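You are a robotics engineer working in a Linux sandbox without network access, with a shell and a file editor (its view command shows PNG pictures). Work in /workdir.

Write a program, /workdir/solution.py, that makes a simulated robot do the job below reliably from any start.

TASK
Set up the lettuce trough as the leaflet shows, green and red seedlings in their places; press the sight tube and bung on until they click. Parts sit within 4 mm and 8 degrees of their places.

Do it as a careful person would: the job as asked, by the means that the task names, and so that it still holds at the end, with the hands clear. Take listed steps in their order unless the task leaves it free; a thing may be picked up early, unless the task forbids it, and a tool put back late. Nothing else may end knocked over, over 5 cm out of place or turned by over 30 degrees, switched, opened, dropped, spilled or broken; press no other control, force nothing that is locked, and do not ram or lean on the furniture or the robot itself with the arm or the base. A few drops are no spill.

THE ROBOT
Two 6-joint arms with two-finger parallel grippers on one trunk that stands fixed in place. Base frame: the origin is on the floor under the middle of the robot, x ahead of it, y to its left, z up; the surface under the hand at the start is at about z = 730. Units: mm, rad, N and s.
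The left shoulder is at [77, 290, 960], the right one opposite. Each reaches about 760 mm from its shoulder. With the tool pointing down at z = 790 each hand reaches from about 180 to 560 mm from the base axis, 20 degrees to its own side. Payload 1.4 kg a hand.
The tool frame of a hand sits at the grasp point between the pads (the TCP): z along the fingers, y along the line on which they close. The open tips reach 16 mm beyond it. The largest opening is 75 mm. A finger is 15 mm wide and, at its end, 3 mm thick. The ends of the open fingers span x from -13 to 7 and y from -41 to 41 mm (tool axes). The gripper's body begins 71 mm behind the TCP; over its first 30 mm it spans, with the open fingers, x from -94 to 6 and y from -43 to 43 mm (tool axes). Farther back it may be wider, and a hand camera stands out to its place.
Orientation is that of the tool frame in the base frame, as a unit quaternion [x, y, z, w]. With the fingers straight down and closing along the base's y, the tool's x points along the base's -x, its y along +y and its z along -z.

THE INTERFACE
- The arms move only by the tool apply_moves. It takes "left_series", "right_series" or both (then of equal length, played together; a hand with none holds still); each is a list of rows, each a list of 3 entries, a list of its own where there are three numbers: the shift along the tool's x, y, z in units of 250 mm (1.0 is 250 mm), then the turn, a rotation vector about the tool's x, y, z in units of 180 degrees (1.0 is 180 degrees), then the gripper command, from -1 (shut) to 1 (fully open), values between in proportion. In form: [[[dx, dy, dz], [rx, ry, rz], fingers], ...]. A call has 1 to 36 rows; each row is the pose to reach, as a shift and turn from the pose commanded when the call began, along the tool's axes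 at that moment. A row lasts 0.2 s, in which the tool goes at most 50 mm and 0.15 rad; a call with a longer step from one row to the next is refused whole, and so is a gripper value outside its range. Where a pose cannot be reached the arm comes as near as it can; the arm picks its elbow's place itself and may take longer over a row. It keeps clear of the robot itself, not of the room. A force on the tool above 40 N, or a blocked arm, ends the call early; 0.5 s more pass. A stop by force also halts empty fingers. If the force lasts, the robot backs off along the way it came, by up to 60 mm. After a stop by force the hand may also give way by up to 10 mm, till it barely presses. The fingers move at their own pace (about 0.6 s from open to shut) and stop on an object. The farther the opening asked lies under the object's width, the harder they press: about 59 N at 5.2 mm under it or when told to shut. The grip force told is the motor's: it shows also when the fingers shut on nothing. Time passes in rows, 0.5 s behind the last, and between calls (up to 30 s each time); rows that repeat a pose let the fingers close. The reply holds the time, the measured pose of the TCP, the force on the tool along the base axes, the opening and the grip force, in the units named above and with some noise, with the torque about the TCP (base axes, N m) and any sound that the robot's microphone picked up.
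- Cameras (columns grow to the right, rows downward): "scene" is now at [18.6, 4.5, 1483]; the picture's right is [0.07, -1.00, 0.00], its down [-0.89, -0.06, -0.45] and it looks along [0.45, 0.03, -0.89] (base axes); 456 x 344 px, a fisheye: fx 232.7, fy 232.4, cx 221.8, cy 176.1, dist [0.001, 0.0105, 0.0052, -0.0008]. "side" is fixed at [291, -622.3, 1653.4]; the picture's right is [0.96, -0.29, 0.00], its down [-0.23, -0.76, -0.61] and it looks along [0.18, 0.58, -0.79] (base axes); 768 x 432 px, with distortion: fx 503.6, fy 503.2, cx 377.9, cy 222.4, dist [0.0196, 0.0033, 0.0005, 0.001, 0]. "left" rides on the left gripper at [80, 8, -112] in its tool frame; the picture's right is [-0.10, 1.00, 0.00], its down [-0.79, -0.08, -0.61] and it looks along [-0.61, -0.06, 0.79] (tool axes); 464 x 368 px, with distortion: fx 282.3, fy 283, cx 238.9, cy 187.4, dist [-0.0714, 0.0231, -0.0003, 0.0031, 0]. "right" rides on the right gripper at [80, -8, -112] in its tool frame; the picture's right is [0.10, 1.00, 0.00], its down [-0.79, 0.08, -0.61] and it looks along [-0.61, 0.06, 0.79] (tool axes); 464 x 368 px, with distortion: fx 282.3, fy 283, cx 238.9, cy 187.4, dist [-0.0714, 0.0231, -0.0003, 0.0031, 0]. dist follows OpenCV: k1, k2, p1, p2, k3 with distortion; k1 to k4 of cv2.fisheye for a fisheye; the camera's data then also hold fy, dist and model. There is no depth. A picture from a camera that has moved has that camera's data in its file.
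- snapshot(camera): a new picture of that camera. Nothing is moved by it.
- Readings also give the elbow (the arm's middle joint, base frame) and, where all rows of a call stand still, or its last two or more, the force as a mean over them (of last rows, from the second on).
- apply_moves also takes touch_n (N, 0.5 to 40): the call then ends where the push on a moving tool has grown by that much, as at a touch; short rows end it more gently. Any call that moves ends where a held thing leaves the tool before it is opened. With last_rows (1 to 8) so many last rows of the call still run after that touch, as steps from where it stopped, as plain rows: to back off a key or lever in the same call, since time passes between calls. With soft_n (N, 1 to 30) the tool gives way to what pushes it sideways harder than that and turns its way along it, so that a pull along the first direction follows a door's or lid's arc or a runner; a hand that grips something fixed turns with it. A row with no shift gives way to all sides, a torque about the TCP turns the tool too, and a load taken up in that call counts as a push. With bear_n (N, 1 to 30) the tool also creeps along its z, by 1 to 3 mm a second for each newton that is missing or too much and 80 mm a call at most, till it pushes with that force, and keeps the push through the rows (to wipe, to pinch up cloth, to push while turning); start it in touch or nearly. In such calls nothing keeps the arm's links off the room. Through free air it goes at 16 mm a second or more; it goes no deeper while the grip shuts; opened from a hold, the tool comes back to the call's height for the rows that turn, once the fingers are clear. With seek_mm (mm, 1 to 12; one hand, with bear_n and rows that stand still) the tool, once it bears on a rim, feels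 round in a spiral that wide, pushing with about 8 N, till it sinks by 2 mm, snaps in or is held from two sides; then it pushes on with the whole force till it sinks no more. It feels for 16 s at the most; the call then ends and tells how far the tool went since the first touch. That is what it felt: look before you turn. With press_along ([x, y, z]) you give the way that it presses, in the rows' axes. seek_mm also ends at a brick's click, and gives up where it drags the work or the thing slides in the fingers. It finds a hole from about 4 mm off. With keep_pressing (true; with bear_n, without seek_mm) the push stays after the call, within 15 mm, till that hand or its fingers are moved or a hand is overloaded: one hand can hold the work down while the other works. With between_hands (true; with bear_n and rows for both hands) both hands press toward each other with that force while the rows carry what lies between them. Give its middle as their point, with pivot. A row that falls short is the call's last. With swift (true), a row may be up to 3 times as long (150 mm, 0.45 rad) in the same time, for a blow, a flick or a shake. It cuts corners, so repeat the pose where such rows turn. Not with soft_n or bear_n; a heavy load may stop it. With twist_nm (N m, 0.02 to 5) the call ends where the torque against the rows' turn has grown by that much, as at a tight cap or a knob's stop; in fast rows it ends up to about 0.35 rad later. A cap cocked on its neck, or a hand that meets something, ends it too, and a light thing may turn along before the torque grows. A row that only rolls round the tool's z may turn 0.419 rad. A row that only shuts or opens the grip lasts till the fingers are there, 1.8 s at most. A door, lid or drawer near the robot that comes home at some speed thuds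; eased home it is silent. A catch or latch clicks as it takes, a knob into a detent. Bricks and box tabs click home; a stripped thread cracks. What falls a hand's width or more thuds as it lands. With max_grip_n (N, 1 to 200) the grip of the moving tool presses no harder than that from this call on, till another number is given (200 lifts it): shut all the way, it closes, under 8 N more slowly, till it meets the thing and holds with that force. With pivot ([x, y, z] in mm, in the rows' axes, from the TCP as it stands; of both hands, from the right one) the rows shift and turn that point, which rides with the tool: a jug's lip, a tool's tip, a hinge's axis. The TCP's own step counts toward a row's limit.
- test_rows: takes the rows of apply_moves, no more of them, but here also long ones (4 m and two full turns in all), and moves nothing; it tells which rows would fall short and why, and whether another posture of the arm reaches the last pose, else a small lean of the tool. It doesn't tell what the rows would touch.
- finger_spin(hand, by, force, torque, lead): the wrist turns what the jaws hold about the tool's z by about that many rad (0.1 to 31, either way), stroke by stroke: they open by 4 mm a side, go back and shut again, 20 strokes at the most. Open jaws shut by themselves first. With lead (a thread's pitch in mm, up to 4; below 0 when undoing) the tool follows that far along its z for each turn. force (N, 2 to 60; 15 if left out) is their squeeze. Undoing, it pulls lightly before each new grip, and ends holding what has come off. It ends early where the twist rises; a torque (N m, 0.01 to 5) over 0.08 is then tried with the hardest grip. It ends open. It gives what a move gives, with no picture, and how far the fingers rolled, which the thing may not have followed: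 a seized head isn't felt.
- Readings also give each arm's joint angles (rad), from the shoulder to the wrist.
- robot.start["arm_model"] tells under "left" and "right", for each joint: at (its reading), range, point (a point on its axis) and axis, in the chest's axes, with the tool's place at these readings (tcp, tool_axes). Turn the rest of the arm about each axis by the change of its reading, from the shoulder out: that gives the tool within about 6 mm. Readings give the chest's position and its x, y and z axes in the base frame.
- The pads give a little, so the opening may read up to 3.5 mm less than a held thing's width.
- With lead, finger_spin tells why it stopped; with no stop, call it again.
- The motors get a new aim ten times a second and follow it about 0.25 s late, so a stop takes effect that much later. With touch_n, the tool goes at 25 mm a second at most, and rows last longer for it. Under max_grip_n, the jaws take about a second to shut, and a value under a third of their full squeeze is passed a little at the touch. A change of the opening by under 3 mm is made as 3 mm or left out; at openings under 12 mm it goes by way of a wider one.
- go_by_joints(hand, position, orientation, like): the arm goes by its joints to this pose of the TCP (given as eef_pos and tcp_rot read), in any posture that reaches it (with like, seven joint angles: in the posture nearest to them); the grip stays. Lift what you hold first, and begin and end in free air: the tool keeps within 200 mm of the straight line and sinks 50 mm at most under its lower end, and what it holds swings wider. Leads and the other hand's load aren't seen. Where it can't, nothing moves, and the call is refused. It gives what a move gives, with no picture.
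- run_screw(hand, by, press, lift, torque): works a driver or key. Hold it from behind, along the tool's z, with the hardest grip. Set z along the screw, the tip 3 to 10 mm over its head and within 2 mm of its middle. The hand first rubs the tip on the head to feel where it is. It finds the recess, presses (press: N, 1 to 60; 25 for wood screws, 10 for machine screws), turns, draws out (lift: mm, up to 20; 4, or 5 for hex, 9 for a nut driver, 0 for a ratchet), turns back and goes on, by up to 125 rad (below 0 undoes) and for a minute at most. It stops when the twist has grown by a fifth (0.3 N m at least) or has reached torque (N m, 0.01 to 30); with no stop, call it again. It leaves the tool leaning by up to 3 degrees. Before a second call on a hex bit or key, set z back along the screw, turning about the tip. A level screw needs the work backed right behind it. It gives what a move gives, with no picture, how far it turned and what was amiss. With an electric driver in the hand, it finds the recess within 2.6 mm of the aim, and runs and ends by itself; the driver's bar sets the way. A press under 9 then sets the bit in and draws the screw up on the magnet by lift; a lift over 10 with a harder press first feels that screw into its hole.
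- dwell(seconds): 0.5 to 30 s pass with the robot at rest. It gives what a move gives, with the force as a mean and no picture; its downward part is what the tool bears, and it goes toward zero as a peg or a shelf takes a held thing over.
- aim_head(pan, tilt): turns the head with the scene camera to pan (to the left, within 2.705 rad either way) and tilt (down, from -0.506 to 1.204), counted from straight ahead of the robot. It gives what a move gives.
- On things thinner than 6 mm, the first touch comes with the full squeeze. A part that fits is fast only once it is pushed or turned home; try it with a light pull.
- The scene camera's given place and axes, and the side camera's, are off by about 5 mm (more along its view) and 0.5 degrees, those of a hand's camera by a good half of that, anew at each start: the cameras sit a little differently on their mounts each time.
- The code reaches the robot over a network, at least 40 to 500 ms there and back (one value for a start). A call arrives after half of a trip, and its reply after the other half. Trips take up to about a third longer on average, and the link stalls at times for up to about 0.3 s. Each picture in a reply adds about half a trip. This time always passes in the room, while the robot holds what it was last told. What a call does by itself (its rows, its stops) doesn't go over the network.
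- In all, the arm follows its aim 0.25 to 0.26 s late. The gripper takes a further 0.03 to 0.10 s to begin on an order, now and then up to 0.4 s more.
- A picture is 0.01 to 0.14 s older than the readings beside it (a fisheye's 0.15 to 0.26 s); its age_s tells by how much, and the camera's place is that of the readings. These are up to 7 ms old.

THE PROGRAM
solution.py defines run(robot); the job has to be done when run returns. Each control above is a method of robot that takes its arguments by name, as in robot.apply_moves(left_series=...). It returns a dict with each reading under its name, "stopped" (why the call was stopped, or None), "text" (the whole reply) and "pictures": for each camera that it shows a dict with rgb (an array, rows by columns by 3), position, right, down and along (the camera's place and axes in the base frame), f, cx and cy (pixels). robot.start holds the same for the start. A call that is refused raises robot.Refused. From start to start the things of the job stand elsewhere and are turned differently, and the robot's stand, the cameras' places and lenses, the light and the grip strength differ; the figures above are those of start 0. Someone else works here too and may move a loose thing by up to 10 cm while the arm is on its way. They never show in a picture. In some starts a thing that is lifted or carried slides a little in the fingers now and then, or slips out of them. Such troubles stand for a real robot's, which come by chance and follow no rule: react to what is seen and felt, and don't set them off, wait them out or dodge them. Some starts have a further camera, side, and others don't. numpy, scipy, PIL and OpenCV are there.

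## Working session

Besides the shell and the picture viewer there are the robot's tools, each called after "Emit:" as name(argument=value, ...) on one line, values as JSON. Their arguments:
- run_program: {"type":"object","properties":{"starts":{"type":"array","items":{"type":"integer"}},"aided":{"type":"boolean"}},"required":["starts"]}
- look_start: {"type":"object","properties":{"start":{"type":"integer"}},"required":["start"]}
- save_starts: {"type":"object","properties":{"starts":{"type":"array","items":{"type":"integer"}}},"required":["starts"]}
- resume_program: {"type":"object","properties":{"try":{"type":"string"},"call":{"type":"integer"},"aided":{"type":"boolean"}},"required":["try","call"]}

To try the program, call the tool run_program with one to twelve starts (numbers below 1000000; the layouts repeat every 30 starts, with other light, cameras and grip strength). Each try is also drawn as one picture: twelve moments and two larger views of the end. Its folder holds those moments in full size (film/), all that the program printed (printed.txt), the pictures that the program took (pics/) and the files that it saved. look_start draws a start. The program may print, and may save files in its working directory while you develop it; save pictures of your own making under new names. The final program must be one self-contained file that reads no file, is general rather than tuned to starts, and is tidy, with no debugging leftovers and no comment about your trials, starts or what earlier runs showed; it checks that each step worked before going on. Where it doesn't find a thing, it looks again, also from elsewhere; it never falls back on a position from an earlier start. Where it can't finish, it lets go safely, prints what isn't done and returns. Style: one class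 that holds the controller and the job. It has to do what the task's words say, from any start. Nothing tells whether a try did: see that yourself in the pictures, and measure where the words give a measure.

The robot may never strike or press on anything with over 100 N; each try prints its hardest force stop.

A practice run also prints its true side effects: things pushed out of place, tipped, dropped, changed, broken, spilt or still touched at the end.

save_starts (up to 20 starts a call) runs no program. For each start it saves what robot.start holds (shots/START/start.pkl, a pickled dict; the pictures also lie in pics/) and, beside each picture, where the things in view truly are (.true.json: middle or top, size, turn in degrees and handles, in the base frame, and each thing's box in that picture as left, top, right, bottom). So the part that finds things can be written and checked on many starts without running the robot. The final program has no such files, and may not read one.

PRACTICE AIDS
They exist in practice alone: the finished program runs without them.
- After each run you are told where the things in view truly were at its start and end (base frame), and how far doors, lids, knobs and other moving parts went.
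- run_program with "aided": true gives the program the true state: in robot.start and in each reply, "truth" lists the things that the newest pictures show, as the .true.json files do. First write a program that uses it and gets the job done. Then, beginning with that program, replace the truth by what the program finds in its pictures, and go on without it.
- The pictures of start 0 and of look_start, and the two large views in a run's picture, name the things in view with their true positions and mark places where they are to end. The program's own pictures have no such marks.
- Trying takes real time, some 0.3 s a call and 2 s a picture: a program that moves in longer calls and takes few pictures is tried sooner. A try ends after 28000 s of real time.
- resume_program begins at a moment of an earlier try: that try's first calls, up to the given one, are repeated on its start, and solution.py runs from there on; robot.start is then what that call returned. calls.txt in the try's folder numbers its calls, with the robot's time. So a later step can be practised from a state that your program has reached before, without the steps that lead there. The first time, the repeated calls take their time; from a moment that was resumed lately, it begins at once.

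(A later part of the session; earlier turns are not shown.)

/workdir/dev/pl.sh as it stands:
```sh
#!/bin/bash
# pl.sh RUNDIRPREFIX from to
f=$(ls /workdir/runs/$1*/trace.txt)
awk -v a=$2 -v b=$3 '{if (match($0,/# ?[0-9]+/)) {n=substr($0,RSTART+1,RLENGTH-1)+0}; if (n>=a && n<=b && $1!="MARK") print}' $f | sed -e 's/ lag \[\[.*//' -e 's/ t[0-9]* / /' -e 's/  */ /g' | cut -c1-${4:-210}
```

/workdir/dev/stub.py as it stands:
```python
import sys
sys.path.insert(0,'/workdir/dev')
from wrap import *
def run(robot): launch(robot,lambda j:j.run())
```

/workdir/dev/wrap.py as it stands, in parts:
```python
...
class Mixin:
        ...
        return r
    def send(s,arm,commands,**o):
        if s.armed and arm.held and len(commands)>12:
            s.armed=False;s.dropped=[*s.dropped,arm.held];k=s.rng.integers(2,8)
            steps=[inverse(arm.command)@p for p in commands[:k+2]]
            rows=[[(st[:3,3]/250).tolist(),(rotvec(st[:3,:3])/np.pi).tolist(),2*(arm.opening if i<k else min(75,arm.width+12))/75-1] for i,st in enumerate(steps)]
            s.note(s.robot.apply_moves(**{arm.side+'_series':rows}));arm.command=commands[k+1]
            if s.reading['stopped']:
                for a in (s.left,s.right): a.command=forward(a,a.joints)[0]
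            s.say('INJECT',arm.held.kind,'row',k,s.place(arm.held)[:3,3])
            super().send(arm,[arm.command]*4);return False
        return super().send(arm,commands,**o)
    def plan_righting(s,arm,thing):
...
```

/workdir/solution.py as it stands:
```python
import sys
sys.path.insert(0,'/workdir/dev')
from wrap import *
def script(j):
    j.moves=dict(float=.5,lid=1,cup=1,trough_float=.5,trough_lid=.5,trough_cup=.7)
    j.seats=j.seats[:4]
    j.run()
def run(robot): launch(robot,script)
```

Emit:
run_program(starts=[33,28,24,31], aided=true)

```text
start 33: the program ran to its end; ended at 571 s after 198 calls; force stops 0; side effects: none; picture: runs/051_start33/film.png
truly, at the start (base frame, mm): lettuce trough middle [488.0, 30.0, 773.0], turned -90.0 degrees; level float middle [645.0, -205.0, 783.0], turned -90.0 degrees; trough lid middle [662.0, 30.0, 755.0], turned -90.0 degrees; net cup middle [465.0, 265.0, 761.0], turned -90.0 degrees; green lettuce seedling middle [465.0, -280.0, 777.0], turned -90.0 degrees; net cup middle [465.0, 340.0, 761.0], turned -90.0 degrees; red lettuce seedling middle [465.0, -205.0, 777.0], turned -40.0 degrees; net cup middle [465.0, 415.0, 761.0], turned -90.0 degrees; green lettuce seedling middle [545.0, -280.0, 777.0], turned 10.0 degrees; net cup middle [545.0, 265.0, 761.0], turned -90.0 degrees; red lettuce seedling middle [465.0, -355.0, 777.0], turned 60.0 degrees; net cup middle [545.0, 340.0, 761.0], turned -90.0 degrees; green lettuce seedling middle [545.0, -355.0, 777.0], turned 110.0 degrees; net cup middle [545.0, 415.0, 761.0], turned -90.0 degrees; red lettuce seedling middle [545.0, -205.0, 777.0], turned 160.0 degrees; sight tube middle [645.0, -280.0, 762.0], turned -90.0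 degrees
truly, at the end (base frame, mm): lettuce trough middle [486.0, 30.0, 773.0], turned -90.0 degrees; level float middle [515.0, -89.0, 787.0], turned -77.0 degrees; trough lid middle [486.0, 30.0, 816.0], turned -90.0 degrees; net cup middle [529.0, -18.0, 798.0], turned -138.0 degrees; green lettuce seedling middle [465.0, -280.0, 777.0], turned -90.0 degrees; net cup middle [530.0, 59.0, 798.0], turned -146.0 degrees; red lettuce seedling middle [465.0, -205.0, 777.0], turned -40.0 degrees; net cup middle [465.0, 415.0, 761.0], turned -90.0 degrees; green lettuce seedling middle [545.0, -280.0, 777.0], turned 10.0 degrees; net cup middle [545.0, 265.0, 761.0], turned -90.0 degrees; red lettuce seedling middle [465.0, -355.0, 777.0], turned 60.0 degrees; net cup middle [545.0, 340.0, 761.0], turned -90.0 degrees; green lettuce seedling middle [545.0, -355.0, 777.0], turned 110.0 degrees; net cup middle [545.0, 415.0, 761.0], turned -90.0 degrees; red lettuce seedling middle [545.0, -205.0, 777.0], turned 160.0 degrees; sight tube middle [645.0, -280.0, 762.0], turned -90.0 degrees
SUM lid 0.0/0 float1 1.4/0 cup6 280.4/0 red3 345.7/0 green3 354.8/0 tube1 242.3/0
 real 631 sim 571 calls 198

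start 28: the program ran to its end; ended at 528 s after 209 calls; force stops 0; side effects: none; picture: runs/051_start28/film.png
truly, at the start (base frame, mm): lettuce trough middle [488.0, 30.0, 773.0], turned -90.0 degrees; level float middle [645.0, -205.0, 783.0], turned -90.0 degrees; trough lid middle [662.0, 30.0, 755.0], turned -90.0 degrees; net cup middle [465.0, 265.0, 761.0], turned -90.0 degrees; green lettuce seedling middle [465.0, -280.0, 777.0], turned -90.0 degrees; net cup middle [465.0, 340.0, 761.0], turned -90.0 degrees; red lettuce seedling middle [465.0, -205.0, 777.0], turned -40.0 degrees; net cup middle [465.0, 415.0, 761.0], turned -90.0 degrees; green lettuce seedling middle [545.0, -280.0, 777.0], turned 10.0 degrees; net cup middle [545.0, 265.0, 761.0], turned -90.0 degrees; red lettuce seedling middle [465.0, -355.0, 777.0], turned 60.0 degrees; net cup middle [545.0, 340.0, 761.0], turned -90.0 degrees; green lettuce seedling middle [545.0, -355.0, 777.0], turned 110.0 degrees; net cup middle [545.0, 415.0, 761.0], turned -90.0 degrees; red lettuce seedling middle [545.0, -205.0, 777.0], turned 160.0 degrees; sight tube middle [645.0, -280.0, 762.0], turned -90.0 degrees
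truly, at the end (base frame, mm): lettuce trough middle [487.0, 30.0, 773.0], turned -90.0 degrees; level float middle [519.0, -87.0, 787.0], turned -75.0 degrees; trough lid middle [486.0, 31.0, 816.0], turned -90.0 degrees; net cup middle [531.0, -18.0, 798.0], turned -141.0 degrees; green lettuce seedling middle [465.0, -280.0, 777.0], turned -90.0 degrees; net cup middle [529.0, 62.0, 798.0], turned -135.0 degrees; red lettuce seedling middle [465.0, -205.0, 777.0], turned -40.0 degrees; net cup middle [465.0, 415.0, 761.0], turned -90.0 degrees; green lettuce seedling middle [545.0, -280.0, 777.0], turned 10.0 degrees; net cup middle [545.0, 265.0, 761.0], turned -90.0 degrees; red lettuce seedling middle [465.0, -355.0, 777.0], turned 60.0 degrees; net cup middle [545.0, 340.0, 761.0], turned -90.0 degrees; green lettuce seedling middle [545.0, -355.0, 777.0], turned 110.0 degrees; net cup middle [545.0, 415.0, 761.0], turned -90.0 degrees; red lettuce seedling middle [545.0, -205.0, 777.0], turned 160.0 degrees; sight tube middle [645.0, -280.0, 762.0], turned -90.0 degrees
SUM lid 1.4/0 float1 3.0/0 cup6 279.4/0 red3 346.6/0 green3 355.7/0 tube1 243.1/0
 real 644 sim 527 calls 209

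start 24: the program ran to its end; ended at 389 s after 145 calls; force stops 0; side effects: none; picture: runs/051_start24/film.png
truly, at the start (base frame, mm): lettuce trough middle [481.0, 40.0, 773.0], turned -90.0 degrees; level float middle [639.0, -195.0, 783.0], turned -90.0 degrees; trough lid middle [655.0, 40.0, 755.0], turned -90.0 degrees; net cup middle [458.0, 275.0, 761.0], turned -90.0 degrees; green lettuce seedling middle [459.0, -270.0, 777.0], turned -90.0 degrees; net cup middle [458.0, 350.0, 761.0], turned -90.0 degrees; red lettuce seedling middle [459.0, -195.0, 777.0], turned -40.0 degrees; net cup middle [458.0, 425.0, 761.0], turned -90.0 degrees; green lettuce seedling middle [539.0, -270.0, 777.0], turned 10.0 degrees; net cup middle [538.0, 275.0, 761.0], turned -90.0 degrees; red lettuce seedling middle [459.0, -345.0, 777.0], turned 60.0 degrees; net cup middle [538.0, 350.0, 761.0], turned -90.0 degrees; green lettuce seedling middle [539.0, -345.0, 777.0], turned 110.0 degrees; net cup middle [538.0, 425.0, 761.0], turned -90.0 degrees; red lettuce seedling middle [539.0, -195.0, 777.0], turned 160.0 degrees; sight tube middle [639.0, -270.0, 762.0], turned -90.0 degrees
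truly, at the end (base frame, mm): lettuce trough middle [481.0, 40.0, 773.0], turned -90.0 degrees; level float middle [510.0, -78.0, 787.0], turned -74.0 degrees; trough lid middle [480.0, 40.0, 816.0], turned -90.0 degrees; net cup middle [525.0, -9.0, 798.0], turned -131.0 degrees; green lettuce seedling middle [459.0, -270.0, 777.0], turned -90.0 degrees; net cup middle [525.0, 71.0, 798.0], turned -149.0 degrees; red lettuce seedling middle [459.0, -195.0, 777.0], turned -40.0 degrees; net cup middle [458.0, 425.0, 761.0], turned -90.0 degrees; green lettuce seedling middle [539.0, -270.0, 777.0], turned 10.0 degrees; net cup middle [538.0, 275.0, 761.0], turned -90.0 degrees; red lettuce seedling middle [459.0, -345.0, 777.0], turned 60.0 degrees; net cup middle [538.0, 350.0, 761.0], turned -90.0 degrees; green lettuce seedling middle [539.0, -345.0, 777.0], turned 110.0 degrees; net cup middle [538.0, 425.0, 761.0], turned -90.0 degrees; red lettuce seedling middle [539.0, -195.0, 777.0], turned 160.0 degrees; sight tube middle [639.0, -270.0, 762.0], turned -90.0 degrees
SUM lid 1.0/0 float1 0.0/0 cup6 280.3/0 red3 345.7/0 green3 354.8/0 tube1 242.3/0
 real 455 sim 388 calls 145

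start 31: the program ran to its end; ended at 394 s after 168 calls; force stops 0; side effects: none; picture: runs/051_start31/film.png
truly, at the start (base frame, mm): lettuce trough middle [478.0, 32.0, 773.0], turned -90.0 degrees; level float middle [634.0, -204.0, 783.0], turned -90.0 degrees; trough lid middle [652.0, 31.0, 755.0], turned -90.0 degrees; net cup middle [456.0, 267.0, 761.0], turned -90.0 degrees; green lettuce seedling middle [453.0, -278.0, 777.0], turned -90.0 degrees; net cup middle [456.0, 342.0, 761.0], turned -90.0 degrees; red lettuce seedling middle [454.0, -203.0, 777.0], turned -40.0 degrees; net cup middle [456.0, 417.0, 761.0], turned -90.0 degrees; green lettuce seedling middle [533.0, -279.0, 777.0], turned 10.0 degrees; net cup middle [536.0, 266.0, 761.0], turned -90.0 degrees; red lettuce seedling middle [453.0, -353.0, 777.0], turned 60.0 degrees; net cup middle [536.0, 341.0, 761.0], turned -90.0 degrees; green lettuce seedling middle [533.0, -354.0, 777.0], turned 110.0 degrees; net cup middle [536.0, 416.0, 761.0], turned -90.0 degrees; red lettuce seedling middle [534.0, -204.0, 777.0], turned 160.0 degrees; sight tube middle [633.0, -279.0, 762.0], turned -90.0 degrees
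truly, at the end (base frame, mm): lettuce trough middle [477.0, 32.0, 773.0], turned -90.0 degrees; level float middle [507.0, -87.0, 787.0], turned -75.0 degrees; trough lid middle [478.0, 32.0, 816.0], turned -90.0 degrees; net cup middle [522.0, -15.0, 798.0], turned -143.0 degrees; green lettuce seedling middle [453.0, -278.0, 777.0], turned -90.0 degrees; net cup middle [520.0, 62.0, 798.0], turned -135.0 degrees; red lettuce seedling middle [454.0, -203.0, 777.0], turned -40.0 degrees; net cup middle [456.0, 417.0, 761.0], turned -90.0 degrees; green lettuce seedling middle [533.0, -279.0, 777.0], turned 10.0 degrees; net cup middle [536.0, 266.0, 761.0], turned -90.0 degrees; red lettuce seedling middle [453.0, -353.0, 777.0], turned 60.0 degrees; net cup middle [536.0, 341.0, 761.0], turned -90.0 degrees; green lettuce seedling middle [533.0, -354.0, 777.0], turned 110.0 degrees; net cup middle [536.0, 416.0, 761.0], turned -90.0 degrees; red lettuce seedling middle [534.0, -204.0, 777.0], turned 160.0 degrees; sight tube middle [633.0, -279.0, 762.0], turned -90.0 degrees
SUM lid 1.0/0 float1 1.4/0 cup6 280.3/0 red3 346.4/0 green3 354.6/0 tube1 241.0/0
 real 504 sim 394 calls 168
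```

```bash
cd /workdir; cp -r dev/src dev/bak/src_051; cp dev/stub.py solution.py
```

```text
(no output)
```

Emit:
run_program(starts=[34,35,36,37,38,39,40,41,42,43,44,45], aided=true)

```text
start 34: the program ran to its end; ended at 801 s after 334 calls; force stops 0; side effects: trough bung is still touched; picture: runs/052_start34/film.png
truly, at the start (base frame, mm): lettuce trough middle [474.0, 34.0, 773.0], turned -91.0 degrees; level float middle [629.0, -203.0, 783.0], turned -91.0 degrees; trough lid middle [648.0, 32.0, 755.0], turned -91.0 degrees; net cup middle [454.0, 269.0, 761.0], turned -91.0 degrees; green lettuce seedling middle [448.0, -276.0, 777.0], turned -91.0 degrees; net cup middle [455.0, 344.0, 761.0], turned -91.0 degrees; red lettuce seedling middle [449.0, -201.0, 777.0], turned -41.0 degrees; net cup middle [456.0, 419.0, 761.0], turned -91.0 degrees; green lettuce seedling middle [528.0, -277.0, 777.0], turned 9.0 degrees; net cup middle [534.0, 268.0, 761.0], turned -91.0 degrees; red lettuce seedling middle [447.0, -351.0, 777.0], turned 59.0 degrees; net cup middle [535.0, 343.0, 761.0], turned -91.0 degrees; green lettuce seedling middle [527.0, -352.0, 777.0], turned 109.0 degrees; net cup middle [536.0, 418.0, 761.0], turned -91.0 degrees; red lettuce seedling middle [529.0, -202.0, 777.0], turned 159.0 degrees; sight tube middle [628.0, -278.0, 762.0], turned -91.0 degrees
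truly, at the end (base frame, mm): lettuce trough middle [474.0, 34.0, 773.0], turned -91.0 degrees; level float middle [504.0, -83.0, 787.0], turned -75.0 degrees; trough lid middle [474.0, 35.0, 816.0], turned -91.0 degrees; net cup middle [518.0, -14.0, 798.0], turned -144.0 degrees; green lettuce seedling middle [517.0, 63.0, 818.0], turned -59.0 degrees; net cup middle [518.0, 64.0, 798.0], turned -144.0 degrees; red lettuce seedling middle [519.0, 141.0, 818.0], turned -12.0 degrees; net cup middle [430.0, -13.0, 798.0], turned -146.0 degrees; green lettuce seedling middle [432.0, 145.0, 818.0], turned 55.0 degrees; net cup middle [520.0, 141.0, 798.0], turned -140.0 degrees; red lettuce seedling middle [519.0, -15.0, 818.0], turned 97.0 degrees; net cup middle [431.0, 65.0, 798.0], turned -139.0 degrees; green lettuce seedling middle [430.0, -11.0, 818.0], turned 141.0 degrees; net cup middle [432.0, 144.0, 798.0], turned -126.0 degrees; red lettuce seedling middle [433.0, 66.0, 818.0], turned -170.0 degrees; sight tube middle [628.0, -278.0, 762.0], turned -91.0 degrees
TypeError: Mixin.send() takes 3 positional arguments but 4 were given
 SUM lid 1.0/0 float1 2.1/0 cup6 1.2/0 red3 2.5/0 green3 2.0/0 tube1 242.7/0
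 real 1074 sim 800 calls 334

start 35: the program ran to its end; ended at 611 s after 275 calls; force stops 0; side effects: trough bung is still touched; picture: runs/052_start35/film.png
truly, at the start (base frame, mm): lettuce trough middle [477.0, 31.0, 773.0], turned -89.0 degrees; level float middle [637.0, -202.0, 783.0], turned -89.0 degrees; trough lid middle [651.0, 33.0, 755.0], turned -89.0 degrees; net cup middle [451.0, 266.0, 761.0], turned -89.0 degrees; green lettuce seedling middle [458.0, -279.0, 777.0], turned -89.0 degrees; net cup middle [450.0, 341.0, 761.0], turned -89.0 degrees; red lettuce seedling middle [457.0, -204.0, 777.0], turned -39.0 degrees; net cup middle [449.0, 416.0, 761.0], turned -89.0 degrees; green lettuce seedling middle [538.0, -278.0, 777.0], turned 11.0 degrees; net cup middle [531.0, 267.0, 761.0], turned -89.0 degrees; red lettuce seedling middle [458.0, -354.0, 777.0], turned 61.0 degrees; net cup middle [530.0, 342.0, 761.0], turned -89.0 degrees; green lettuce seedling middle [538.0, -353.0, 777.0], turned 111.0 degrees; net cup middle [529.0, 417.0, 761.0], turned -89.0 degrees; red lettuce seedling middle [537.0, -203.0, 777.0], turned 161.0 degrees; sight tube middle [638.0, -277.0, 762.0], turned -89.0 degrees
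truly, at the end (base frame, mm): lettuce trough middle [477.0, 31.0, 773.0], turned -89.0 degrees; level float middle [507.0, -87.0, 787.0], turned -75.0 degrees; trough lid middle [476.0, 31.0, 816.0], turned -89.0 degrees; net cup middle [521.0, -17.0, 798.0], turned -142.0 degrees; green lettuce seedling middle [520.0, 61.0, 818.0], turned -57.0 degrees; net cup middle [518.0, 61.0, 798.0], turned -135.0 degrees; red lettuce seedling middle [518.0, 139.0, 818.0], turned -9.0 degrees; net cup middle [433.0, -16.0, 798.0], turned -148.0 degrees; green lettuce seedling middle [432.0, 139.0, 818.0], turned 62.0 degrees; net cup middle [518.0, 140.0, 798.0], turned -68.0 degrees; red lettuce seedling middle [431.0, 60.0, 818.0], turned 112.0 degrees; net cup middle [431.0, 62.0, 798.0], turned -140.0 degrees; green lettuce seedling middle [433.0, -17.0, 818.0], turned 149.0 degrees; net cup middle [430.0, 139.0, 798.0], turned -127.0 degrees; red lettuce seedling middle [521.0, -16.0, 818.0], turned -179.0 degrees; sight tube middle [638.0, -277.0, 762.0], turned -89.0 degrees
TypeError: Mixin.send() takes 3 positional arguments but 4 were given
 SUM lid 1.0/0 float1 1.2/0 cup6 1.8/0 red3 0.8/0 green3 2.0/0 tube1 241.6/0
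 real 822 sim 610 calls 275

start 36: the program ran to its end; ended at 675 s after 293 calls; force stops 0; side effects: trough bung is still touched; picture: runs/052_start36/film.png
truly, at the start (base frame, mm): lettuce trough middle [480.0, 35.0, 773.0], turned -90.0 degrees; level float middle [637.0, -200.0, 783.0], turned -90.0 degrees; trough lid middle [654.0, 35.0, 755.0], turned -90.0 degrees; net cup middle [458.0, 270.0, 761.0], turned -90.0 degrees; green lettuce seedling middle [457.0, -275.0, 777.0], turned -90.0 degrees; net cup middle [458.0, 345.0, 761.0], turned -90.0 degrees; red lettuce seedling middle [457.0, -200.0, 777.0], turned -40.0 degrees; net cup middle [458.0, 420.0, 761.0], turned -90.0 degrees; green lettuce seedling middle [537.0, -275.0, 777.0], turned 10.0 degrees; net cup middle [538.0, 270.0, 761.0], turned -90.0 degrees; red lettuce seedling middle [457.0, -350.0, 777.0], turned 60.0 degrees; net cup middle [538.0, 345.0, 761.0], turned -90.0 degrees; green lettuce seedling middle [537.0, -350.0, 777.0], turned 110.0 degrees; net cup middle [538.0, 420.0, 761.0], turned -90.0 degrees; red lettuce seedling middle [537.0, -200.0, 777.0], turned 160.0 degrees; sight tube middle [637.0, -275.0, 762.0], turned -90.0 degrees
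truly, at the end (base frame, mm): lettuce trough middle [480.0, 35.0, 773.0], turned -90.0 degrees; level float middle [511.0, -83.0, 787.0], turned -76.0 degrees; trough lid middle [480.0, 36.0, 816.0], turned -90.0 degrees; net cup middle [524.0, -13.0, 798.0], turned -137.0 degrees; green lettuce seedling middle [524.0, 68.0, 818.0], turned -58.0 degrees; net cup middle [524.0, 67.0, 798.0], turned -135.0 degrees; red lettuce seedling middle [524.0, 143.0, 818.0], turned -10.0 degrees; net cup middle [435.0, -11.0, 798.0], turned -146.0 degrees; green lettuce seedling middle [436.0, 145.0, 818.0], turned 56.0 degrees; net cup middle [524.0, 144.0, 798.0], turned -117.0 degrees; red lettuce seedling middle [436.0, 66.0, 818.0], turned 114.0 degrees; net cup middle [435.0, 67.0, 798.0], turned -138.0 degrees; green lettuce seedling middle [434.0, -12.0, 818.0], turned 151.0 degrees; net cup middle [435.0, 144.0, 798.0], turned -129.0 degrees; red lettuce seedling middle [525.0, -12.0, 818.0], turned 179.0 degrees; sight tube middle [637.0, -275.0, 762.0], turned -90.0 degrees
TypeError: Mixin.send() takes 3 positional arguments but 4 were given
 SUM lid 1.0/0 float1 1.4/0 cup6 1.4/0 red3 1.0/0 green3 2.0/0 tube1 242.0/0
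 real 918 sim 673 calls 293

start 37: the program ran to its end; ended at 562 s after 272 calls; force stops 0; side effects: trough bung is still touched; picture: runs/052_start37/film.png
truly, at the start (base frame, mm): lettuce trough middle [488.0, 30.0, 773.0], turned -90.0 degrees; level float middle [645.0, -205.0, 783.0], turned -90.0 degrees; trough lid middle [662.0, 30.0, 755.0], turned -90.0 degrees; net cup middle [465.0, 265.0, 761.0], turned -90.0 degrees; green lettuce seedling middle [465.0, -280.0, 777.0], turned -90.0 degrees; net cup middle [465.0, 340.0, 761.0], turned -90.0 degrees; red lettuce seedling middle [465.0, -205.0, 777.0], turned -40.0 degrees; net cup middle [465.0, 415.0, 761.0], turned -90.0 degrees; green lettuce seedling middle [545.0, -280.0, 777.0], turned 10.0 degrees; net cup middle [545.0, 265.0, 761.0], turned -90.0 degrees; red lettuce seedling middle [465.0, -355.0, 777.0], turned 60.0 degrees; net cup middle [545.0, 340.0, 761.0], turned -90.0 degrees; green lettuce seedling middle [545.0, -355.0, 777.0], turned 110.0 degrees; net cup middle [545.0, 415.0, 761.0], turned -90.0 degrees; red lettuce seedling middle [545.0, -205.0, 777.0], turned 160.0 degrees; sight tube middle [645.0, -280.0, 762.0], turned -90.0 degrees
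truly, at the end (base frame, mm): lettuce trough middle [488.0, 30.0, 773.0], turned -90.0 degrees; level float middle [518.0, -89.0, 787.0], turned -76.0 degrees; trough lid middle [487.0, 31.0, 816.0], turned -90.0 degrees; net cup middle [532.0, -17.0, 798.0], turned -142.0 degrees; green lettuce seedling middle [529.0, 62.0, 818.0], turned -56.0 degrees; net cup middle [530.0, 61.0, 798.0], turned -144.0 degrees; red lettuce seedling middle [531.0, 138.0, 818.0], turned -10.0 degrees; net cup middle [442.0, -16.0, 798.0], turned -146.0 degrees; green lettuce seedling middle [443.0, 139.0, 818.0], turned 56.0 degrees; net cup middle [530.0, 139.0, 798.0], turned -140.0 degrees; red lettuce seedling middle [442.0, 60.0, 818.0], turned 110.0 degrees; net cup middle [443.0, 60.0, 798.0], turned -139.0 degrees; green lettuce seedling middle [442.0, -16.0, 818.0], turned 152.0 degrees; net cup middle [442.0, 140.0, 798.0], turned -126.0 degrees; red lettuce seedling middle [533.0, -18.0, 818.0], turned 179.0 degrees; sight tube middle [645.0, -280.0, 762.0], turned -90.0 degrees
TypeError: Mixin.send() takes 3 positional arguments but 4 were given
 SUM lid 1.4/0 float1 2.2/0 cup6 1.4/0 red3 2.2/0 green3 2.2/0 tube1 242.5/0
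 real 762 sim 561 calls 272

start 38: the program ran to its end; ended at 830 s after 379 calls; force stops 0; side effects: trough bung is still touched; picture: runs/052_start38/film.png
truly, at the start (base frame, mm): lettuce trough middle [488.0, 30.0, 773.0], turned -90.0 degrees; level float middle [645.0, -205.0, 783.0], turned -90.0 degrees; trough lid middle [662.0, 30.0, 755.0], turned -90.0 degrees; net cup middle [465.0, 265.0, 761.0], turned -90.0 degrees; green lettuce seedling middle [465.0, -280.0, 777.0], turned -90.0 degrees; net cup middle [465.0, 340.0, 761.0], turned -90.0 degrees; red lettuce seedling middle [465.0, -205.0, 777.0], turned -40.0 degrees; net cup middle [465.0, 415.0, 761.0], turned -90.0 degrees; green lettuce seedling middle [545.0, -280.0, 777.0], turned 10.0 degrees; net cup middle [545.0, 265.0, 761.0], turned -90.0 degrees; red lettuce seedling middle [465.0, -355.0, 777.0], turned 60.0 degrees; net cup middle [545.0, 340.0, 761.0], turned -90.0 degrees; green lettuce seedling middle [545.0, -355.0, 777.0], turned 110.0 degrees; net cup middle [545.0, 415.0, 761.0], turned -90.0 degrees; red lettuce seedling middle [545.0, -205.0, 777.0], turned 160.0 degrees; sight tube middle [645.0, -280.0, 762.0], turned -90.0 degrees
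truly, at the end (base frame, mm): lettuce trough middle [481.0, 30.0, 773.0], turned -88.0 degrees; level float middle [516.0, -87.0, 787.0], turned -73.0 degrees; trough lid middle [480.0, 29.0, 816.0], turned -88.0 degrees; net cup middle [527.0, -17.0, 798.0], turned -148.0 degrees; green lettuce seedling middle [525.0, 61.0, 818.0], turned -55.0 degrees; net cup middle [524.0, 61.0, 798.0], turned -146.0 degrees; red lettuce seedling middle [520.0, 137.0, 818.0], turned -10.0 degrees; net cup middle [438.0, -20.0, 798.0], turned -146.0 degrees; green lettuce seedling middle [432.0, 134.0, 818.0], turned 57.0 degrees; net cup middle [519.0, 138.0, 798.0], turned -118.0 degrees; red lettuce seedling middle [436.0, 59.0, 818.0], turned 111.0 degrees; net cup middle [435.0, 58.0, 798.0], turned -141.0 degrees; green lettuce seedling middle [438.0, -19.0, 818.0], turned 152.0 degrees; net cup middle [431.0, 135.0, 798.0], turned -125.0 degrees; red lettuce seedling middle [528.0, -16.0, 818.0], turned 180.0 degrees; sight tube middle [645.0, -280.0, 762.0], turned -90.0 degrees
TypeError: Mixin.send() takes 3 positional arguments but 4 were given
 SUM lid 1.4/0 float1 2.1/0 cup6 1.4/0 red3 2.8/0 green3 2.1/0 tube1 243.4/0
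 real 997 sim 829 calls 379

start 39: the program ran to its end; ended at 541 s after 275 calls; force stops 0; side effects: trough bung is still touched; picture: runs/052_start39/film.png
truly, at the start (base frame, mm): lettuce trough middle [484.0, 30.0, 773.0], turned -90.0 degrees; level float middle [643.0, -204.0, 783.0], turned -90.0 degrees; trough lid middle [658.0, 31.0, 755.0], turned -90.0 degrees; net cup middle [459.0, 265.0, 761.0], turned -90.0 degrees; green lettuce seedling middle [463.0, -280.0, 777.0], turned -90.0 degrees; net cup middle [458.0, 340.0, 761.0], turned -90.0 degrees; red lettuce seedling middle [463.0, -205.0, 777.0], turned -40.0 degrees; net cup middle [458.0, 415.0, 761.0], turned -90.0 degrees; green lettuce seedling middle [543.0, -279.0, 777.0], turned 10.0 degrees; net cup middle [539.0, 265.0, 761.0], turned -90.0 degrees; red lettuce seedling middle [464.0, -355.0, 777.0], turned 60.0 degrees; net cup middle [538.0, 340.0, 761.0], turned -90.0 degrees; green lettuce seedling middle [544.0, -354.0, 777.0], turned 110.0 degrees; net cup middle [538.0, 415.0, 761.0], turned -90.0 degrees; red lettuce seedling middle [543.0, -204.0, 777.0], turned 160.0 degrees; sight tube middle [643.0, -279.0, 762.0], turned -90.0 degrees
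truly, at the end (base frame, mm): lettuce trough middle [483.0, 30.0, 773.0], turned -89.0 degrees; level float middle [514.0, -88.0, 787.0], turned -76.0 degrees; trough lid middle [483.0, 31.0, 816.0], turned -89.0 degrees; net cup middle [527.0, -18.0, 798.0], turned -141.0 degrees; green lettuce seedling middle [526.0, 61.0, 818.0], turned -56.0 degrees; net cup middle [526.0, 60.0, 798.0], turned -133.0 degrees; red lettuce seedling middle [525.0, 140.0, 818.0], turned -10.0 degrees; net cup middle [439.0, -16.0, 798.0], turned -144.0 degrees; green lettuce seedling middle [439.0, 138.0, 818.0], turned 56.0 degrees; net cup middle [526.0, 140.0, 798.0], turned -117.0 degrees; red lettuce seedling middle [439.0, 61.0, 818.0], turned 110.0 degrees; net cup middle [439.0, 60.0, 798.0], turned -126.0 degrees; green lettuce seedling middle [438.0, -18.0, 818.0], turned 148.0 degrees; net cup middle [438.0, 139.0, 798.0], turned -125.0 degrees; red lettuce seedling middle [528.0, -16.0, 818.0], turned 180.0 degrees; sight tube middle [643.0, -279.0, 762.0], turned -90.0 degrees
TypeError: Mixin.send() takes 3 positional arguments but 4 were given
 SUM lid 1.0/0 float1 1.9/0 cup6 2.0/0 red3 0.9/0 green3 1.9/0 tube1 242.1/0
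 real 732 sim 540 calls 275

start 40: the program ran to its end; ended at 520 s after 278 calls; force stops 0; side effects: trough bung is still touched; picture: runs/052_start40/film.png
truly, at the start (base frame, mm): lettuce trough middle [473.0, 32.0, 773.0], turned -90.0 degrees; level float middle [631.0, -203.0, 783.0], turned -90.0 degrees; trough lid middle [647.0, 32.0, 755.0], turned -90.0 degrees; net cup middle [450.0, 267.0, 761.0], turned -90.0 degrees; green lettuce seedling middle [451.0, -278.0, 777.0], turned -90.0 degrees; net cup middle [450.0, 342.0, 761.0], turned -90.0 degrees; red lettuce seedling middle [451.0, -203.0, 777.0], turned -40.0 degrees; net cup middle [450.0, 417.0, 761.0], turned -90.0 degrees; green lettuce seedling middle [531.0, -278.0, 777.0], turned 10.0 degrees; net cup middle [530.0, 267.0, 761.0], turned -90.0 degrees; red lettuce seedling middle [451.0, -353.0, 777.0], turned 60.0 degrees; net cup middle [530.0, 342.0, 761.0], turned -90.0 degrees; green lettuce seedling middle [531.0, -353.0, 777.0], turned 110.0 degrees; net cup middle [530.0, 417.0, 761.0], turned -90.0 degrees; red lettuce seedling middle [531.0, -203.0, 777.0], turned 160.0 degrees; sight tube middle [631.0, -278.0, 762.0], turned -90.0 degrees
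truly, at the end (base frame, mm): lettuce trough middle [473.0, 32.0, 773.0], turned -90.0 degrees; level float middle [503.0, -86.0, 787.0], turned -74.0 degrees; trough lid middle [473.0, 32.0, 816.0], turned -90.0 degrees; net cup middle [517.0, -16.0, 798.0], turned -143.0 degrees; green lettuce seedling middle [517.0, 62.0, 818.0], turned -55.0 degrees; net cup middle [516.0, 63.0, 798.0], turned -133.0 degrees; red lettuce seedling middle [517.0, 140.0, 818.0], turned -10.0 degrees; net cup middle [429.0, -16.0, 798.0], turned -146.0 degrees; green lettuce seedling middle [430.0, 141.0, 818.0], turned 60.0 degrees; net cup middle [516.0, 141.0, 798.0], turned -117.0 degrees; red lettuce seedling middle [430.0, 62.0, 818.0], turned 112.0 degrees; net cup middle [429.0, 63.0, 798.0], turned -137.0 degrees; green lettuce seedling middle [430.0, -14.0, 818.0], turned 154.0 degrees; net cup middle [428.0, 141.0, 798.0], turned -126.0 degrees; red lettuce seedling middle [518.0, -15.0, 818.0], turned -180.0 degrees; sight tube middle [631.0, -278.0, 762.0], turned -90.0 degrees
TypeError: Mixin.send() takes 3 positional arguments but 4 were given
 SUM lid 0.0/0 float1 0.0/0 cup6 1.4/0 red3 1.4/0 green3 2.2/0 tube1 241.7/0
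 real 726 sim 520 calls 278

start 41: the program ran to its end; ended at 642 s after 297 calls; force stops 0; side effects: trough bung is still touched; picture: runs/052_start41/film.png
truly, at the start (base frame, mm): lettuce trough middle [476.0, 36.0, 773.0], turned -92.0 degrees; level float middle [627.0, -204.0, 783.0], turned -92.0 degrees; trough lid middle [650.0, 31.0, 755.0], turned -92.0 degrees; net cup middle [460.0, 271.0, 761.0], turned -92.0 degrees; green lettuce seedling middle [445.0, -274.0, 777.0], turned -92.0 degrees; net cup middle [462.0, 346.0, 761.0], turned -92.0 degrees; red lettuce seedling middle [447.0, -199.0, 777.0], turned -42.0 degrees; net cup middle [464.0, 421.0, 761.0], turned -92.0 degrees; green lettuce seedling middle [525.0, -276.0, 777.0], turned 8.0 degrees; net cup middle [540.0, 269.0, 761.0], turned -92.0 degrees; red lettuce seedling middle [443.0, -349.0, 777.0], turned 58.0 degrees; net cup middle [542.0, 344.0, 761.0], turned -92.0 degrees; green lettuce seedling middle [523.0, -351.0, 777.0], turned 108.0 degrees; net cup middle [544.0, 419.0, 761.0], turned -92.0 degrees; red lettuce seedling middle [527.0, -201.0, 777.0], turned 158.0 degrees; sight tube middle [625.0, -279.0, 762.0], turned -92.0 degrees
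truly, at the end (base frame, mm): lettuce trough middle [476.0, 36.0, 773.0], turned -92.0 degrees; level float middle [502.0, -83.0, 787.0], turned -76.0 degrees; trough lid middle [477.0, 36.0, 816.0], turned -92.0 degrees; net cup middle [519.0, -13.0, 798.0], turned -145.0 degrees; green lettuce seedling middle [522.0, 65.0, 818.0], turned -58.0 degrees; net cup middle [522.0, 66.0, 798.0], turned -149.0 degrees; red lettuce seedling middle [523.0, 142.0, 818.0], turned -13.0 degrees; net cup middle [432.0, -10.0, 798.0], turned -147.0 degrees; green lettuce seedling middle [437.0, 146.0, 818.0], turned 55.0 degrees; net cup middle [524.0, 143.0, 798.0], turned -142.0 degrees; red lettuce seedling middle [519.0, -14.0, 818.0], turned 97.0 degrees; net cup middle [434.0, 68.0, 798.0], turned -140.0 degrees; green lettuce seedling middle [431.0, -10.0, 818.0], turned 152.0 degrees; net cup middle [435.0, 145.0, 798.0], turned -128.0 degrees; red lettuce seedling middle [435.0, 69.0, 818.0], turned -169.0 degrees; sight tube middle [625.0, -279.0, 762.0], turned -92.0 degrees
TypeError: Mixin.send() takes 3 positional arguments but 4 were given
 SUM lid 1.0/0 float1 0.9/0 cup6 1.9/0 red3 1.8/0 green3 0.6/0 tube1 241.9/0
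 real 801 sim 641 calls 297

start 42: the program ran to its end; ended at 513 s after 276 calls; force stops 0; side effects: trough bung is still touched; picture: runs/052_start42/film.png
truly, at the start (base frame, mm): lettuce trough middle [484.0, 43.0, 773.0], turned -90.0 degrees; level float middle [642.0, -191.0, 783.0], turned -90.0 degrees; trough lid middle [658.0, 44.0, 755.0], turned -90.0 degrees; net cup middle [459.0, 278.0, 761.0], turned -90.0 degrees; green lettuce seedling middle [463.0, -267.0, 777.0], turned -90.0 degrees; net cup middle [459.0, 353.0, 761.0], turned -90.0 degrees; red lettuce seedling middle [462.0, -192.0, 777.0], turned -40.0 degrees; net cup middle [458.0, 428.0, 761.0], turned -90.0 degrees; green lettuce seedling middle [543.0, -267.0, 777.0], turned 10.0 degrees; net cup middle [539.0, 278.0, 761.0], turned -90.0 degrees; red lettuce seedling middle [463.0, -342.0, 777.0], turned 60.0 degrees; net cup middle [539.0, 353.0, 761.0], turned -90.0 degrees; green lettuce seedling middle [543.0, -342.0, 777.0], turned 110.0 degrees; net cup middle [538.0, 428.0, 761.0], turned -90.0 degrees; red lettuce seedling middle [542.0, -192.0, 777.0], turned 160.0 degrees; sight tube middle [643.0, -266.0, 762.0], turned -90.0 degrees
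truly, at the end (base frame, mm): lettuce trough middle [483.0, 43.0, 773.0], turned -90.0 degrees; level float middle [515.0, -76.0, 787.0], turned -75.0 degrees; trough lid middle [484.0, 43.0, 816.0], turned -90.0 degrees; net cup middle [528.0, -4.0, 798.0], turned -142.0 degrees; green lettuce seedling middle [527.0, 72.0, 818.0], turned -57.0 degrees; net cup middle [527.0, 74.0, 798.0], turned -147.0 degrees; red lettuce seedling middle [525.0, 151.0, 818.0], turned -9.0 degrees; net cup middle [441.0, -5.0, 798.0], turned -146.0 degrees; green lettuce seedling middle [440.0, 150.0, 818.0], turned 55.0 degrees; net cup middle [526.0, 152.0, 798.0], turned -140.0 degrees; red lettuce seedling middle [530.0, -4.0, 818.0], turned 98.0 degrees; net cup middle [440.0, 73.0, 798.0], turned -138.0 degrees; green lettuce seedling middle [439.0, -5.0, 818.0], turned 151.0 degrees; net cup middle [439.0, 150.0, 798.0], turned -125.0 degrees; red lettuce seedling middle [441.0, 72.0, 818.0], turned -168.0 degrees; sight tube middle [643.0, -266.0, 762.0], turned -90.0 degrees
TypeError: Mixin.send() takes 3 positional arguments but 4 were given
 SUM lid 1.0/0 float1 1.4/0 cup6 2.2/0 red3 3.0/0 green3 1.4/0 tube1 241.5/0
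 real 732 sim 512 calls 276

start 43: the program ran to its end; ended at 591 s after 286 calls; force stops 0; side effects: trough bung is still touched; picture: runs/052_start43/film.png
truly, at the start (base frame, mm): lettuce trough middle [474.0, 40.0, 773.0], turned -89.0 degrees; level float middle [634.0, -192.0, 783.0], turned -89.0 degrees; trough lid middle [648.0, 43.0, 755.0], turned -89.0 degrees; net cup middle [448.0, 275.0, 761.0], turned -89.0 degrees; green lettuce seedling middle [456.0, -270.0, 777.0], turned -89.0 degrees; net cup middle [447.0, 350.0, 761.0], turned -89.0 degrees; red lettuce seedling middle [454.0, -195.0, 777.0], turned -39.0 degrees; net cup middle [446.0, 425.0, 761.0], turned -89.0 degrees; green lettuce seedling middle [536.0, -269.0, 777.0], turned 11.0 degrees; net cup middle [528.0, 276.0, 761.0], turned -89.0 degrees; red lettuce seedling middle [457.0, -345.0, 777.0], turned 61.0 degrees; net cup middle [527.0, 351.0, 761.0], turned -89.0 degrees; green lettuce seedling middle [537.0, -344.0, 777.0], turned 111.0 degrees; net cup middle [526.0, 426.0, 761.0], turned -89.0 degrees; red lettuce seedling middle [534.0, -194.0, 777.0], turned 161.0 degrees; sight tube middle [636.0, -267.0, 762.0], turned -89.0 degrees
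truly, at the end (base frame, mm): lettuce trough middle [473.0, 41.0, 773.0], turned -89.0 degrees; level float middle [505.0, -78.0, 787.0], turned -73.0 degrees; trough lid middle [472.0, 42.0, 816.0], turned -89.0 degrees; net cup middle [517.0, -7.0, 798.0], turned -137.0 degrees; green lettuce seedling middle [517.0, 71.0, 818.0], turned -55.0 degrees; net cup middle [517.0, 71.0, 798.0], turned -146.0 degrees; red lettuce seedling middle [514.0, 150.0, 818.0], turned -10.0 degrees; net cup middle [430.0, -6.0, 798.0], turned -147.0 degrees; green lettuce seedling middle [426.0, 149.0, 818.0], turned 57.0 degrees; net cup middle [514.0, 151.0, 798.0], turned -140.0 degrees; red lettuce seedling middle [429.0, 70.0, 818.0], turned 112.0 degrees; net cup middle [428.0, 70.0, 798.0], turned -138.0 degrees; green lettuce seedling middle [430.0, -7.0, 818.0], turned 152.0 degrees; net cup middle [426.0, 149.0, 798.0], turned -125.0 degrees; red lettuce seedling middle [517.0, -5.0, 818.0], turned -179.0 degrees; sight tube middle [636.0, -267.0, 762.0], turned -89.0 degrees
TypeError: Mixin.send() takes 3 positional arguments but 4 were given
 SUM lid 1.4/0 float1 2.7/0 cup6 2.3/0 red3 2.0/0 green3 2.3/0 tube1 243.5/0
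 real 806 sim 590 calls 286

start 44: the program ran to its end; ended at 627 s after 271 calls; force stops 0; side effects: trough bung is still touched; picture: runs/052_start44/film.png
truly, at the start (base frame, mm): lettuce trough middle [480.0, 37.0, 773.0], turned -91.0 degrees; level float middle [632.0, -201.0, 783.0], turned -91.0 degrees; trough lid middle [654.0, 34.0, 755.0], turned -91.0 degrees; net cup middle [461.0, 272.0, 761.0], turned -91.0 degrees; green lettuce seedling middle [451.0, -273.0, 777.0], turned -91.0 degrees; net cup middle [463.0, 347.0, 761.0], turned -91.0 degrees; red lettuce seedling middle [453.0, -198.0, 777.0], turned -41.0 degrees; net cup middle [464.0, 422.0, 761.0], turned -91.0 degrees; green lettuce seedling middle [531.0, -274.0, 777.0], turned 9.0 degrees; net cup middle [541.0, 271.0, 761.0], turned -91.0 degrees; red lettuce seedling middle [450.0, -348.0, 777.0], turned 59.0 degrees; net cup middle [543.0, 346.0, 761.0], turned -91.0 degrees; green lettuce seedling middle [530.0, -349.0, 777.0], turned 109.0 degrees; net cup middle [544.0, 421.0, 761.0], turned -91.0 degrees; red lettuce seedling middle [533.0, -199.0, 777.0], turned 159.0 degrees; sight tube middle [631.0, -276.0, 762.0], turned -91.0 degrees
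truly, at the end (base frame, mm): lettuce trough middle [477.0, 37.0, 773.0], turned -90.0 degrees; level float middle [506.0, -82.0, 787.0], turned -75.0 degrees; trough lid middle [476.0, 37.0, 816.0], turned -90.0 degrees; net cup middle [520.0, -10.0, 798.0], turned -143.0 degrees; green lettuce seedling middle [520.0, 68.0, 818.0], turned -57.0 degrees; net cup middle [520.0, 67.0, 798.0], turned -148.0 degrees; red lettuce seedling middle [521.0, 145.0, 818.0], turned -12.0 degrees; net cup middle [432.0, -11.0, 798.0], turned -146.0 degrees; green lettuce seedling middle [433.0, 148.0, 818.0], turned 55.0 degrees; net cup middle [521.0, 146.0, 798.0], turned -142.0 degrees; red lettuce seedling middle [521.0, -10.0, 818.0], turned 96.0 degrees; net cup middle [433.0, 69.0, 798.0], turned -151.0 degrees; green lettuce seedling middle [432.0, -10.0, 818.0], turned 151.0 degrees; net cup middle [432.0, 146.0, 798.0], turned -126.0 degrees; red lettuce seedling middle [434.0, 68.0, 818.0], turned -170.0 degrees; sight tube middle [631.0, -276.0, 762.0], turned -91.0 degrees
TypeError: Mixin.send() takes 3 positional arguments but 4 were given
 SUM lid 1.0/0 float1 1.0/0 cup6 2.2/0 red3 2.2/0 green3 3.2/0 tube1 242.6/0
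 real 815 sim 625 calls 271

start 45: the program ran to its end; ended at 962 s after 400 calls; force stops 0; side effects: trough bung is still touched; picture: runs/052_start45/film.png
truly, at the start (base frame, mm): lettuce trough middle [482.0, 33.0, 773.0], turned -91.0 degrees; level float middle [637.0, -204.0, 783.0], turned -91.0 degrees; trough lid middle [656.0, 31.0, 755.0], turned -91.0 degrees; net cup middle [462.0, 268.0, 761.0], turned -91.0 degrees; green lettuce seedling middle [456.0, -277.0, 777.0], turned -91.0 degrees; net cup middle [463.0, 343.0, 761.0], turned -91.0 degrees; red lettuce seedling middle [457.0, -202.0, 777.0], turned -41.0 degrees; net cup middle [464.0, 418.0, 761.0], turned -91.0 degrees; green lettuce seedling middle [536.0, -278.0, 777.0], turned 9.0 degrees; net cup middle [542.0, 267.0, 761.0], turned -91.0 degrees; red lettuce seedling middle [455.0, -352.0, 777.0], turned 59.0 degrees; net cup middle [543.0, 342.0, 761.0], turned -91.0 degrees; green lettuce seedling middle [535.0, -353.0, 777.0], turned 109.0 degrees; net cup middle [544.0, 417.0, 761.0], turned -91.0 degrees; red lettuce seedling middle [537.0, -203.0, 777.0], turned 159.0 degrees; sight tube middle [636.0, -279.0, 762.0], turned -91.0 degrees
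truly, at the end (base frame, mm): lettuce trough middle [479.0, 33.0, 773.0], turned -90.0 degrees; level float middle [510.0, -85.0, 787.0], turned -75.0 degrees; trough lid middle [478.0, 33.0, 816.0], turned -90.0 degrees; net cup middle [522.0, -15.0, 798.0], turned -144.0 degrees; green lettuce seedling middle [521.0, 64.0, 818.0], turned -56.0 degrees; net cup middle [522.0, 64.0, 798.0], turned -160.0 degrees; red lettuce seedling middle [522.0, 140.0, 818.0], turned -11.0 degrees; net cup middle [434.0, -15.0, 798.0], turned -149.0 degrees; green lettuce seedling middle [433.0, -14.0, 818.0], turned -9.0 degrees; net cup middle [521.0, 141.0, 798.0], turned -117.0 degrees; red lettuce seedling middle [434.0, 62.0, 818.0], turned 111.0 degrees; net cup middle [434.0, 63.0, 798.0], turned -140.0 degrees; green lettuce seedling middle [435.0, 140.0, 818.0], turned 165.0 degrees; net cup middle [433.0, 140.0, 798.0], turned -127.0 degrees; red lettuce seedling middle [523.0, -13.0, 818.0], turned -180.0 degrees; sight tube middle [675.0, -296.0, 751.0], turned -120.0 degrees
TypeError: Mixin.send() takes 3 positional arguments but 4 were given
 SUM lid 1.0/0 float1 2.0/0 cup6 1.4/0 red3 2.2/0 green3 1.4/0 tube1 281.6/90
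 real 1218 sim 960 calls 400
```

```bash
cd /workdir/dev; sed -i 's/def send(s,arm,commands,\*\*o):/def send(s,arm,commands,*a,**o):/; s/return super().send(arm,commands,\*\*o)/return super().send(arm,commands,*a,**o)/' wrap.py; grep -n "def send\|super().send" wrap.py; cat ev.sh; for s in 45 38 34; do echo "== $s"; ./ev.sh 052_start$s | cut -c1-190 | grep -v "held thing\|adopt .* True ev .* 1.00" | head -42; done
```

```text
88:    def send(s,arm,commands,*a,**o):
97:            super().send(arm,[arm.command]*4);return False
98:        return super().send(arm,commands,*a,**o)
#!/bin/bash
# ev.sh RUN from to : events only
./pl.sh $1 ${2:-0} ${3:-9999} ${4:-190} | grep -v "^#6 adopt" | grep -E "adopt|RIGHT|LOST|INJECT|FAILED|Error|not done|heard: thud|force|blocked|SUM"
== 45
#8 look left jump [ 9.3 2.7 -9.4] 2.8 trou100:0.28 mat19:0.58 LOST trough 
#18 adopt trough [482.4 31.8 731.5] lean 0 head 1 True ev 115 0.93 votes 0.00 0.00 
#18 adopt float [ 639. -203. 731.5] lean 0 head -0 False
#18 adopt tube [ 634. -276. 731.5] lean 0 head -0 False
#27 ==== END 0 FAILED no plan
#31 adopt float [ 639.9 -204. 732.9] lean 0 head -0 True ev 41 0.98 votes 0.00 0.00 TRUE tilt 0 err [ 2.9 0. -6.1]
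#118 look left jump [ 0.7 0. -0.4] 0.2 trou41:0.63 lid54:0.03 cup37:1.00 LOST trough 
#123 ==== END 2 FAILED
#126 adopt tube [ 633. -276. 738.9] lean 0 head -0 False
#126 adopt tube [ 424. -444. 729.9] lean 0 head -0 False
#126 adopt tube [ 424. -444. 729.9] lean 0 head -0 False
#143 look left jump [ 0.6 0. -0.2] 0.2 trou41:0.63 lid52:0.03 cup36:0.95 LOST trough 
#148 ==== END 2 FAILED
#151 adopt tube [ 633. -276. 739.4] lean 0 head -0 False
#290 ==== END 10 FAILED
#339 RIGHT seedling [ 559.6 -260.5 753.6] head 11 pick [ 593. -254.2 763.4] yaw 11 tilt 44 put [ 455.4 -282.3 763.7] yaw 62 tilt 44 lean 86 took 3.7
#352 ==== END 13 FAILED
#352 ==== END 13 FAILED no plan
#356 adopt seedling [ 440. -314.7 753.7] lean 86 head 62 True ev 27 0.96 votes 0.00 0.64 TRUE tilt 86 err [2.9 0.2 2.3]
#356 RIGHT seedling [ 440. -314.7 753.7] head 62 pick [ 461.3 -274.4 765.3] yaw 62 tilt -28 put [ 444.4 -287.3 786.9] yaw 2 tilt 58 lean 0 took 0.1
#369 ==== END 13 FAILED
 s.mute=True;r=super().advance(seat);s.mute=False;s.say('==== END',k,'OK' if seat.thing else 'FAILED' if r else 'FAILED no plan');return r
 force = forces[-1] * self.send(arm, [forward(arm, joints + give * force)[0] for force in forces], np.inf)
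TypeError: Mixin.send() takes 3 positional arguments but 4 were given
SUM lid 1.0/0 float1 2.0/0 cup6 1.4/0 red3 2.2/0 green3 1.4/0 tube1 281.6/90
== 38
#13 look right jump [12.7 3.2 -3.3] 3.6 trou112:0.24 fing63:1.00 fing57:0.65 LOST trough 
#18 adopt trough [493.5 34.2 731.5] lean 0 head -0 True ev 114 0.93 votes 0.00 0.00 
#18 adopt tube [ 646. -272. 731.5] lean 0 head -0 False
#54 ==== END 1 FAILED
#59 adopt tube [ 648. -270. 737.5] lean 0 head -0 False
#109 look left jump [-0.3 -0.1 0.9] 0.2 trou41:0.37 lid55:0.19 cup39:0.98 cup14:0.71 cup43:0.79 LOST trough 
#114 ==== END 2 FAILED
#117 adopt tube [ 647. -270. 738.6] lean 0 head -0 False
#134 look left jump [-0.4 0.3 0.6] 0.2 trou40:0.45 lid54:0.23 cup37:1.00 cup14:0.79 LOST trough 
#139 ==== END 2 FAILED
#142 adopt tube [ 646. -271. 739.3] lean 0 head -0 False
#186 look left jump [0.4 0.2 0.3] 0.1 trou40:0.00 lid27:0.43 fing56:0.96 fing63:0.92 LOST trough 
#194 ==== END 4 FAILED
#197 adopt tube [ 647. -270. 739.3] lean 0 head -0 False
 s.mute=True;r=super().advance(seat);s.mute=False;s.say('==== END',k,'OK' if seat.thing else 'FAILED' if r else 'FAILED no plan');return r
 force = forces[-1] * self.send(arm, [forward(arm, joints + give * force)[0] for force in forces], np.inf)
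TypeError: Mixin.send() takes 3 positional arguments but 4 were given
SUM lid 1.4/0 float1 2.1/0 cup6 1.4/0 red3 2.8/0 green3 2.1/0 tube1 243.4/0
== 34
#13 look right jump [15.7 -5.5 -5.9] 1.8 trou107:0.31 lid97:0.13 mat54:0.72 cup6:0.33 seed21:0.62 seed9:0.22 fing61:0.97 fing60:0.95 LOST trough LOST lid 
#18 adopt trough [495.6 44.4 727.1] lean 0 head 0 True ev 115 0.72 votes 0.00 0.00 
#18 adopt lid [675.1 44.5 727.4] lean 0 head -0 True ev 109 0.96 votes 0.00 0.00 TRUE tilt 0 err [ 27.1 12.5 -11.1]
#18 adopt tube [ 650. -264. 727.4] lean 0 head -0 False
#18 adopt tube [ 649. -264. 727.4] lean 0 head -0 False
#20 look left jump [-1. 1. -1.3] 0.3 trou64:0.29 seed4:0.75 fing56:0.89 fing59:0.92 LOST trough 
#30 adopt trough [495.7 44.3 725.4] lean 0 head 1 True ev 115 0.72 votes 0.00 0.00 
#30 adopt tube [ 650. -264. 725.4] lean 0 head -0 False
#30 adopt tube [ 650. -264. 725.4] lean 0 head -0 False
#43 adopt float [ 656. -191.4 726.6] lean 0 head -0 True ev 38 0.98 votes 0.00 0.00 TRUE tilt 0 err [ 27. 11.6 -12.4]
#270 ==== END 13 FAILED
#274 RIGHT seedling [ 579.9 -340.1 754.8] head 17 pick [ 612.4 -330.3 764.7] yaw 17 tilt 44 put [ 471. -271.3 764.8] yaw 63 tilt 44 lean 86 took 3.8
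#287 ==== END 13 FAILED
#287 RIGHT seedling [ 455.8 -301.6 754.7] head 63 pick [ 475.9 -261.4 766.8] yaw 63 tilt -24 put [ 459.7 -276.7 787.2] yaw 3 tilt 62 lean 0 took 0.1
#300 ==== END 13 FAILED
 s.mute=True;r=super().advance(seat);s.mute=False;s.say('==== END',k,'OK' if seat.thing else 'FAILED' if r else 'FAILED no plan');return r
 force = forces[-1] * self.send(arm, [forward(arm, joints + give * force)[0] for force in forces], np.inf)
TypeError: Mixin.send() takes 3 positional arguments but 4 were given
SUM lid 1.0/0 float1 2.1/0 cup6 1.2/0 red3 2.5/0 green3 2.0/0 tube1 242.7/0
```

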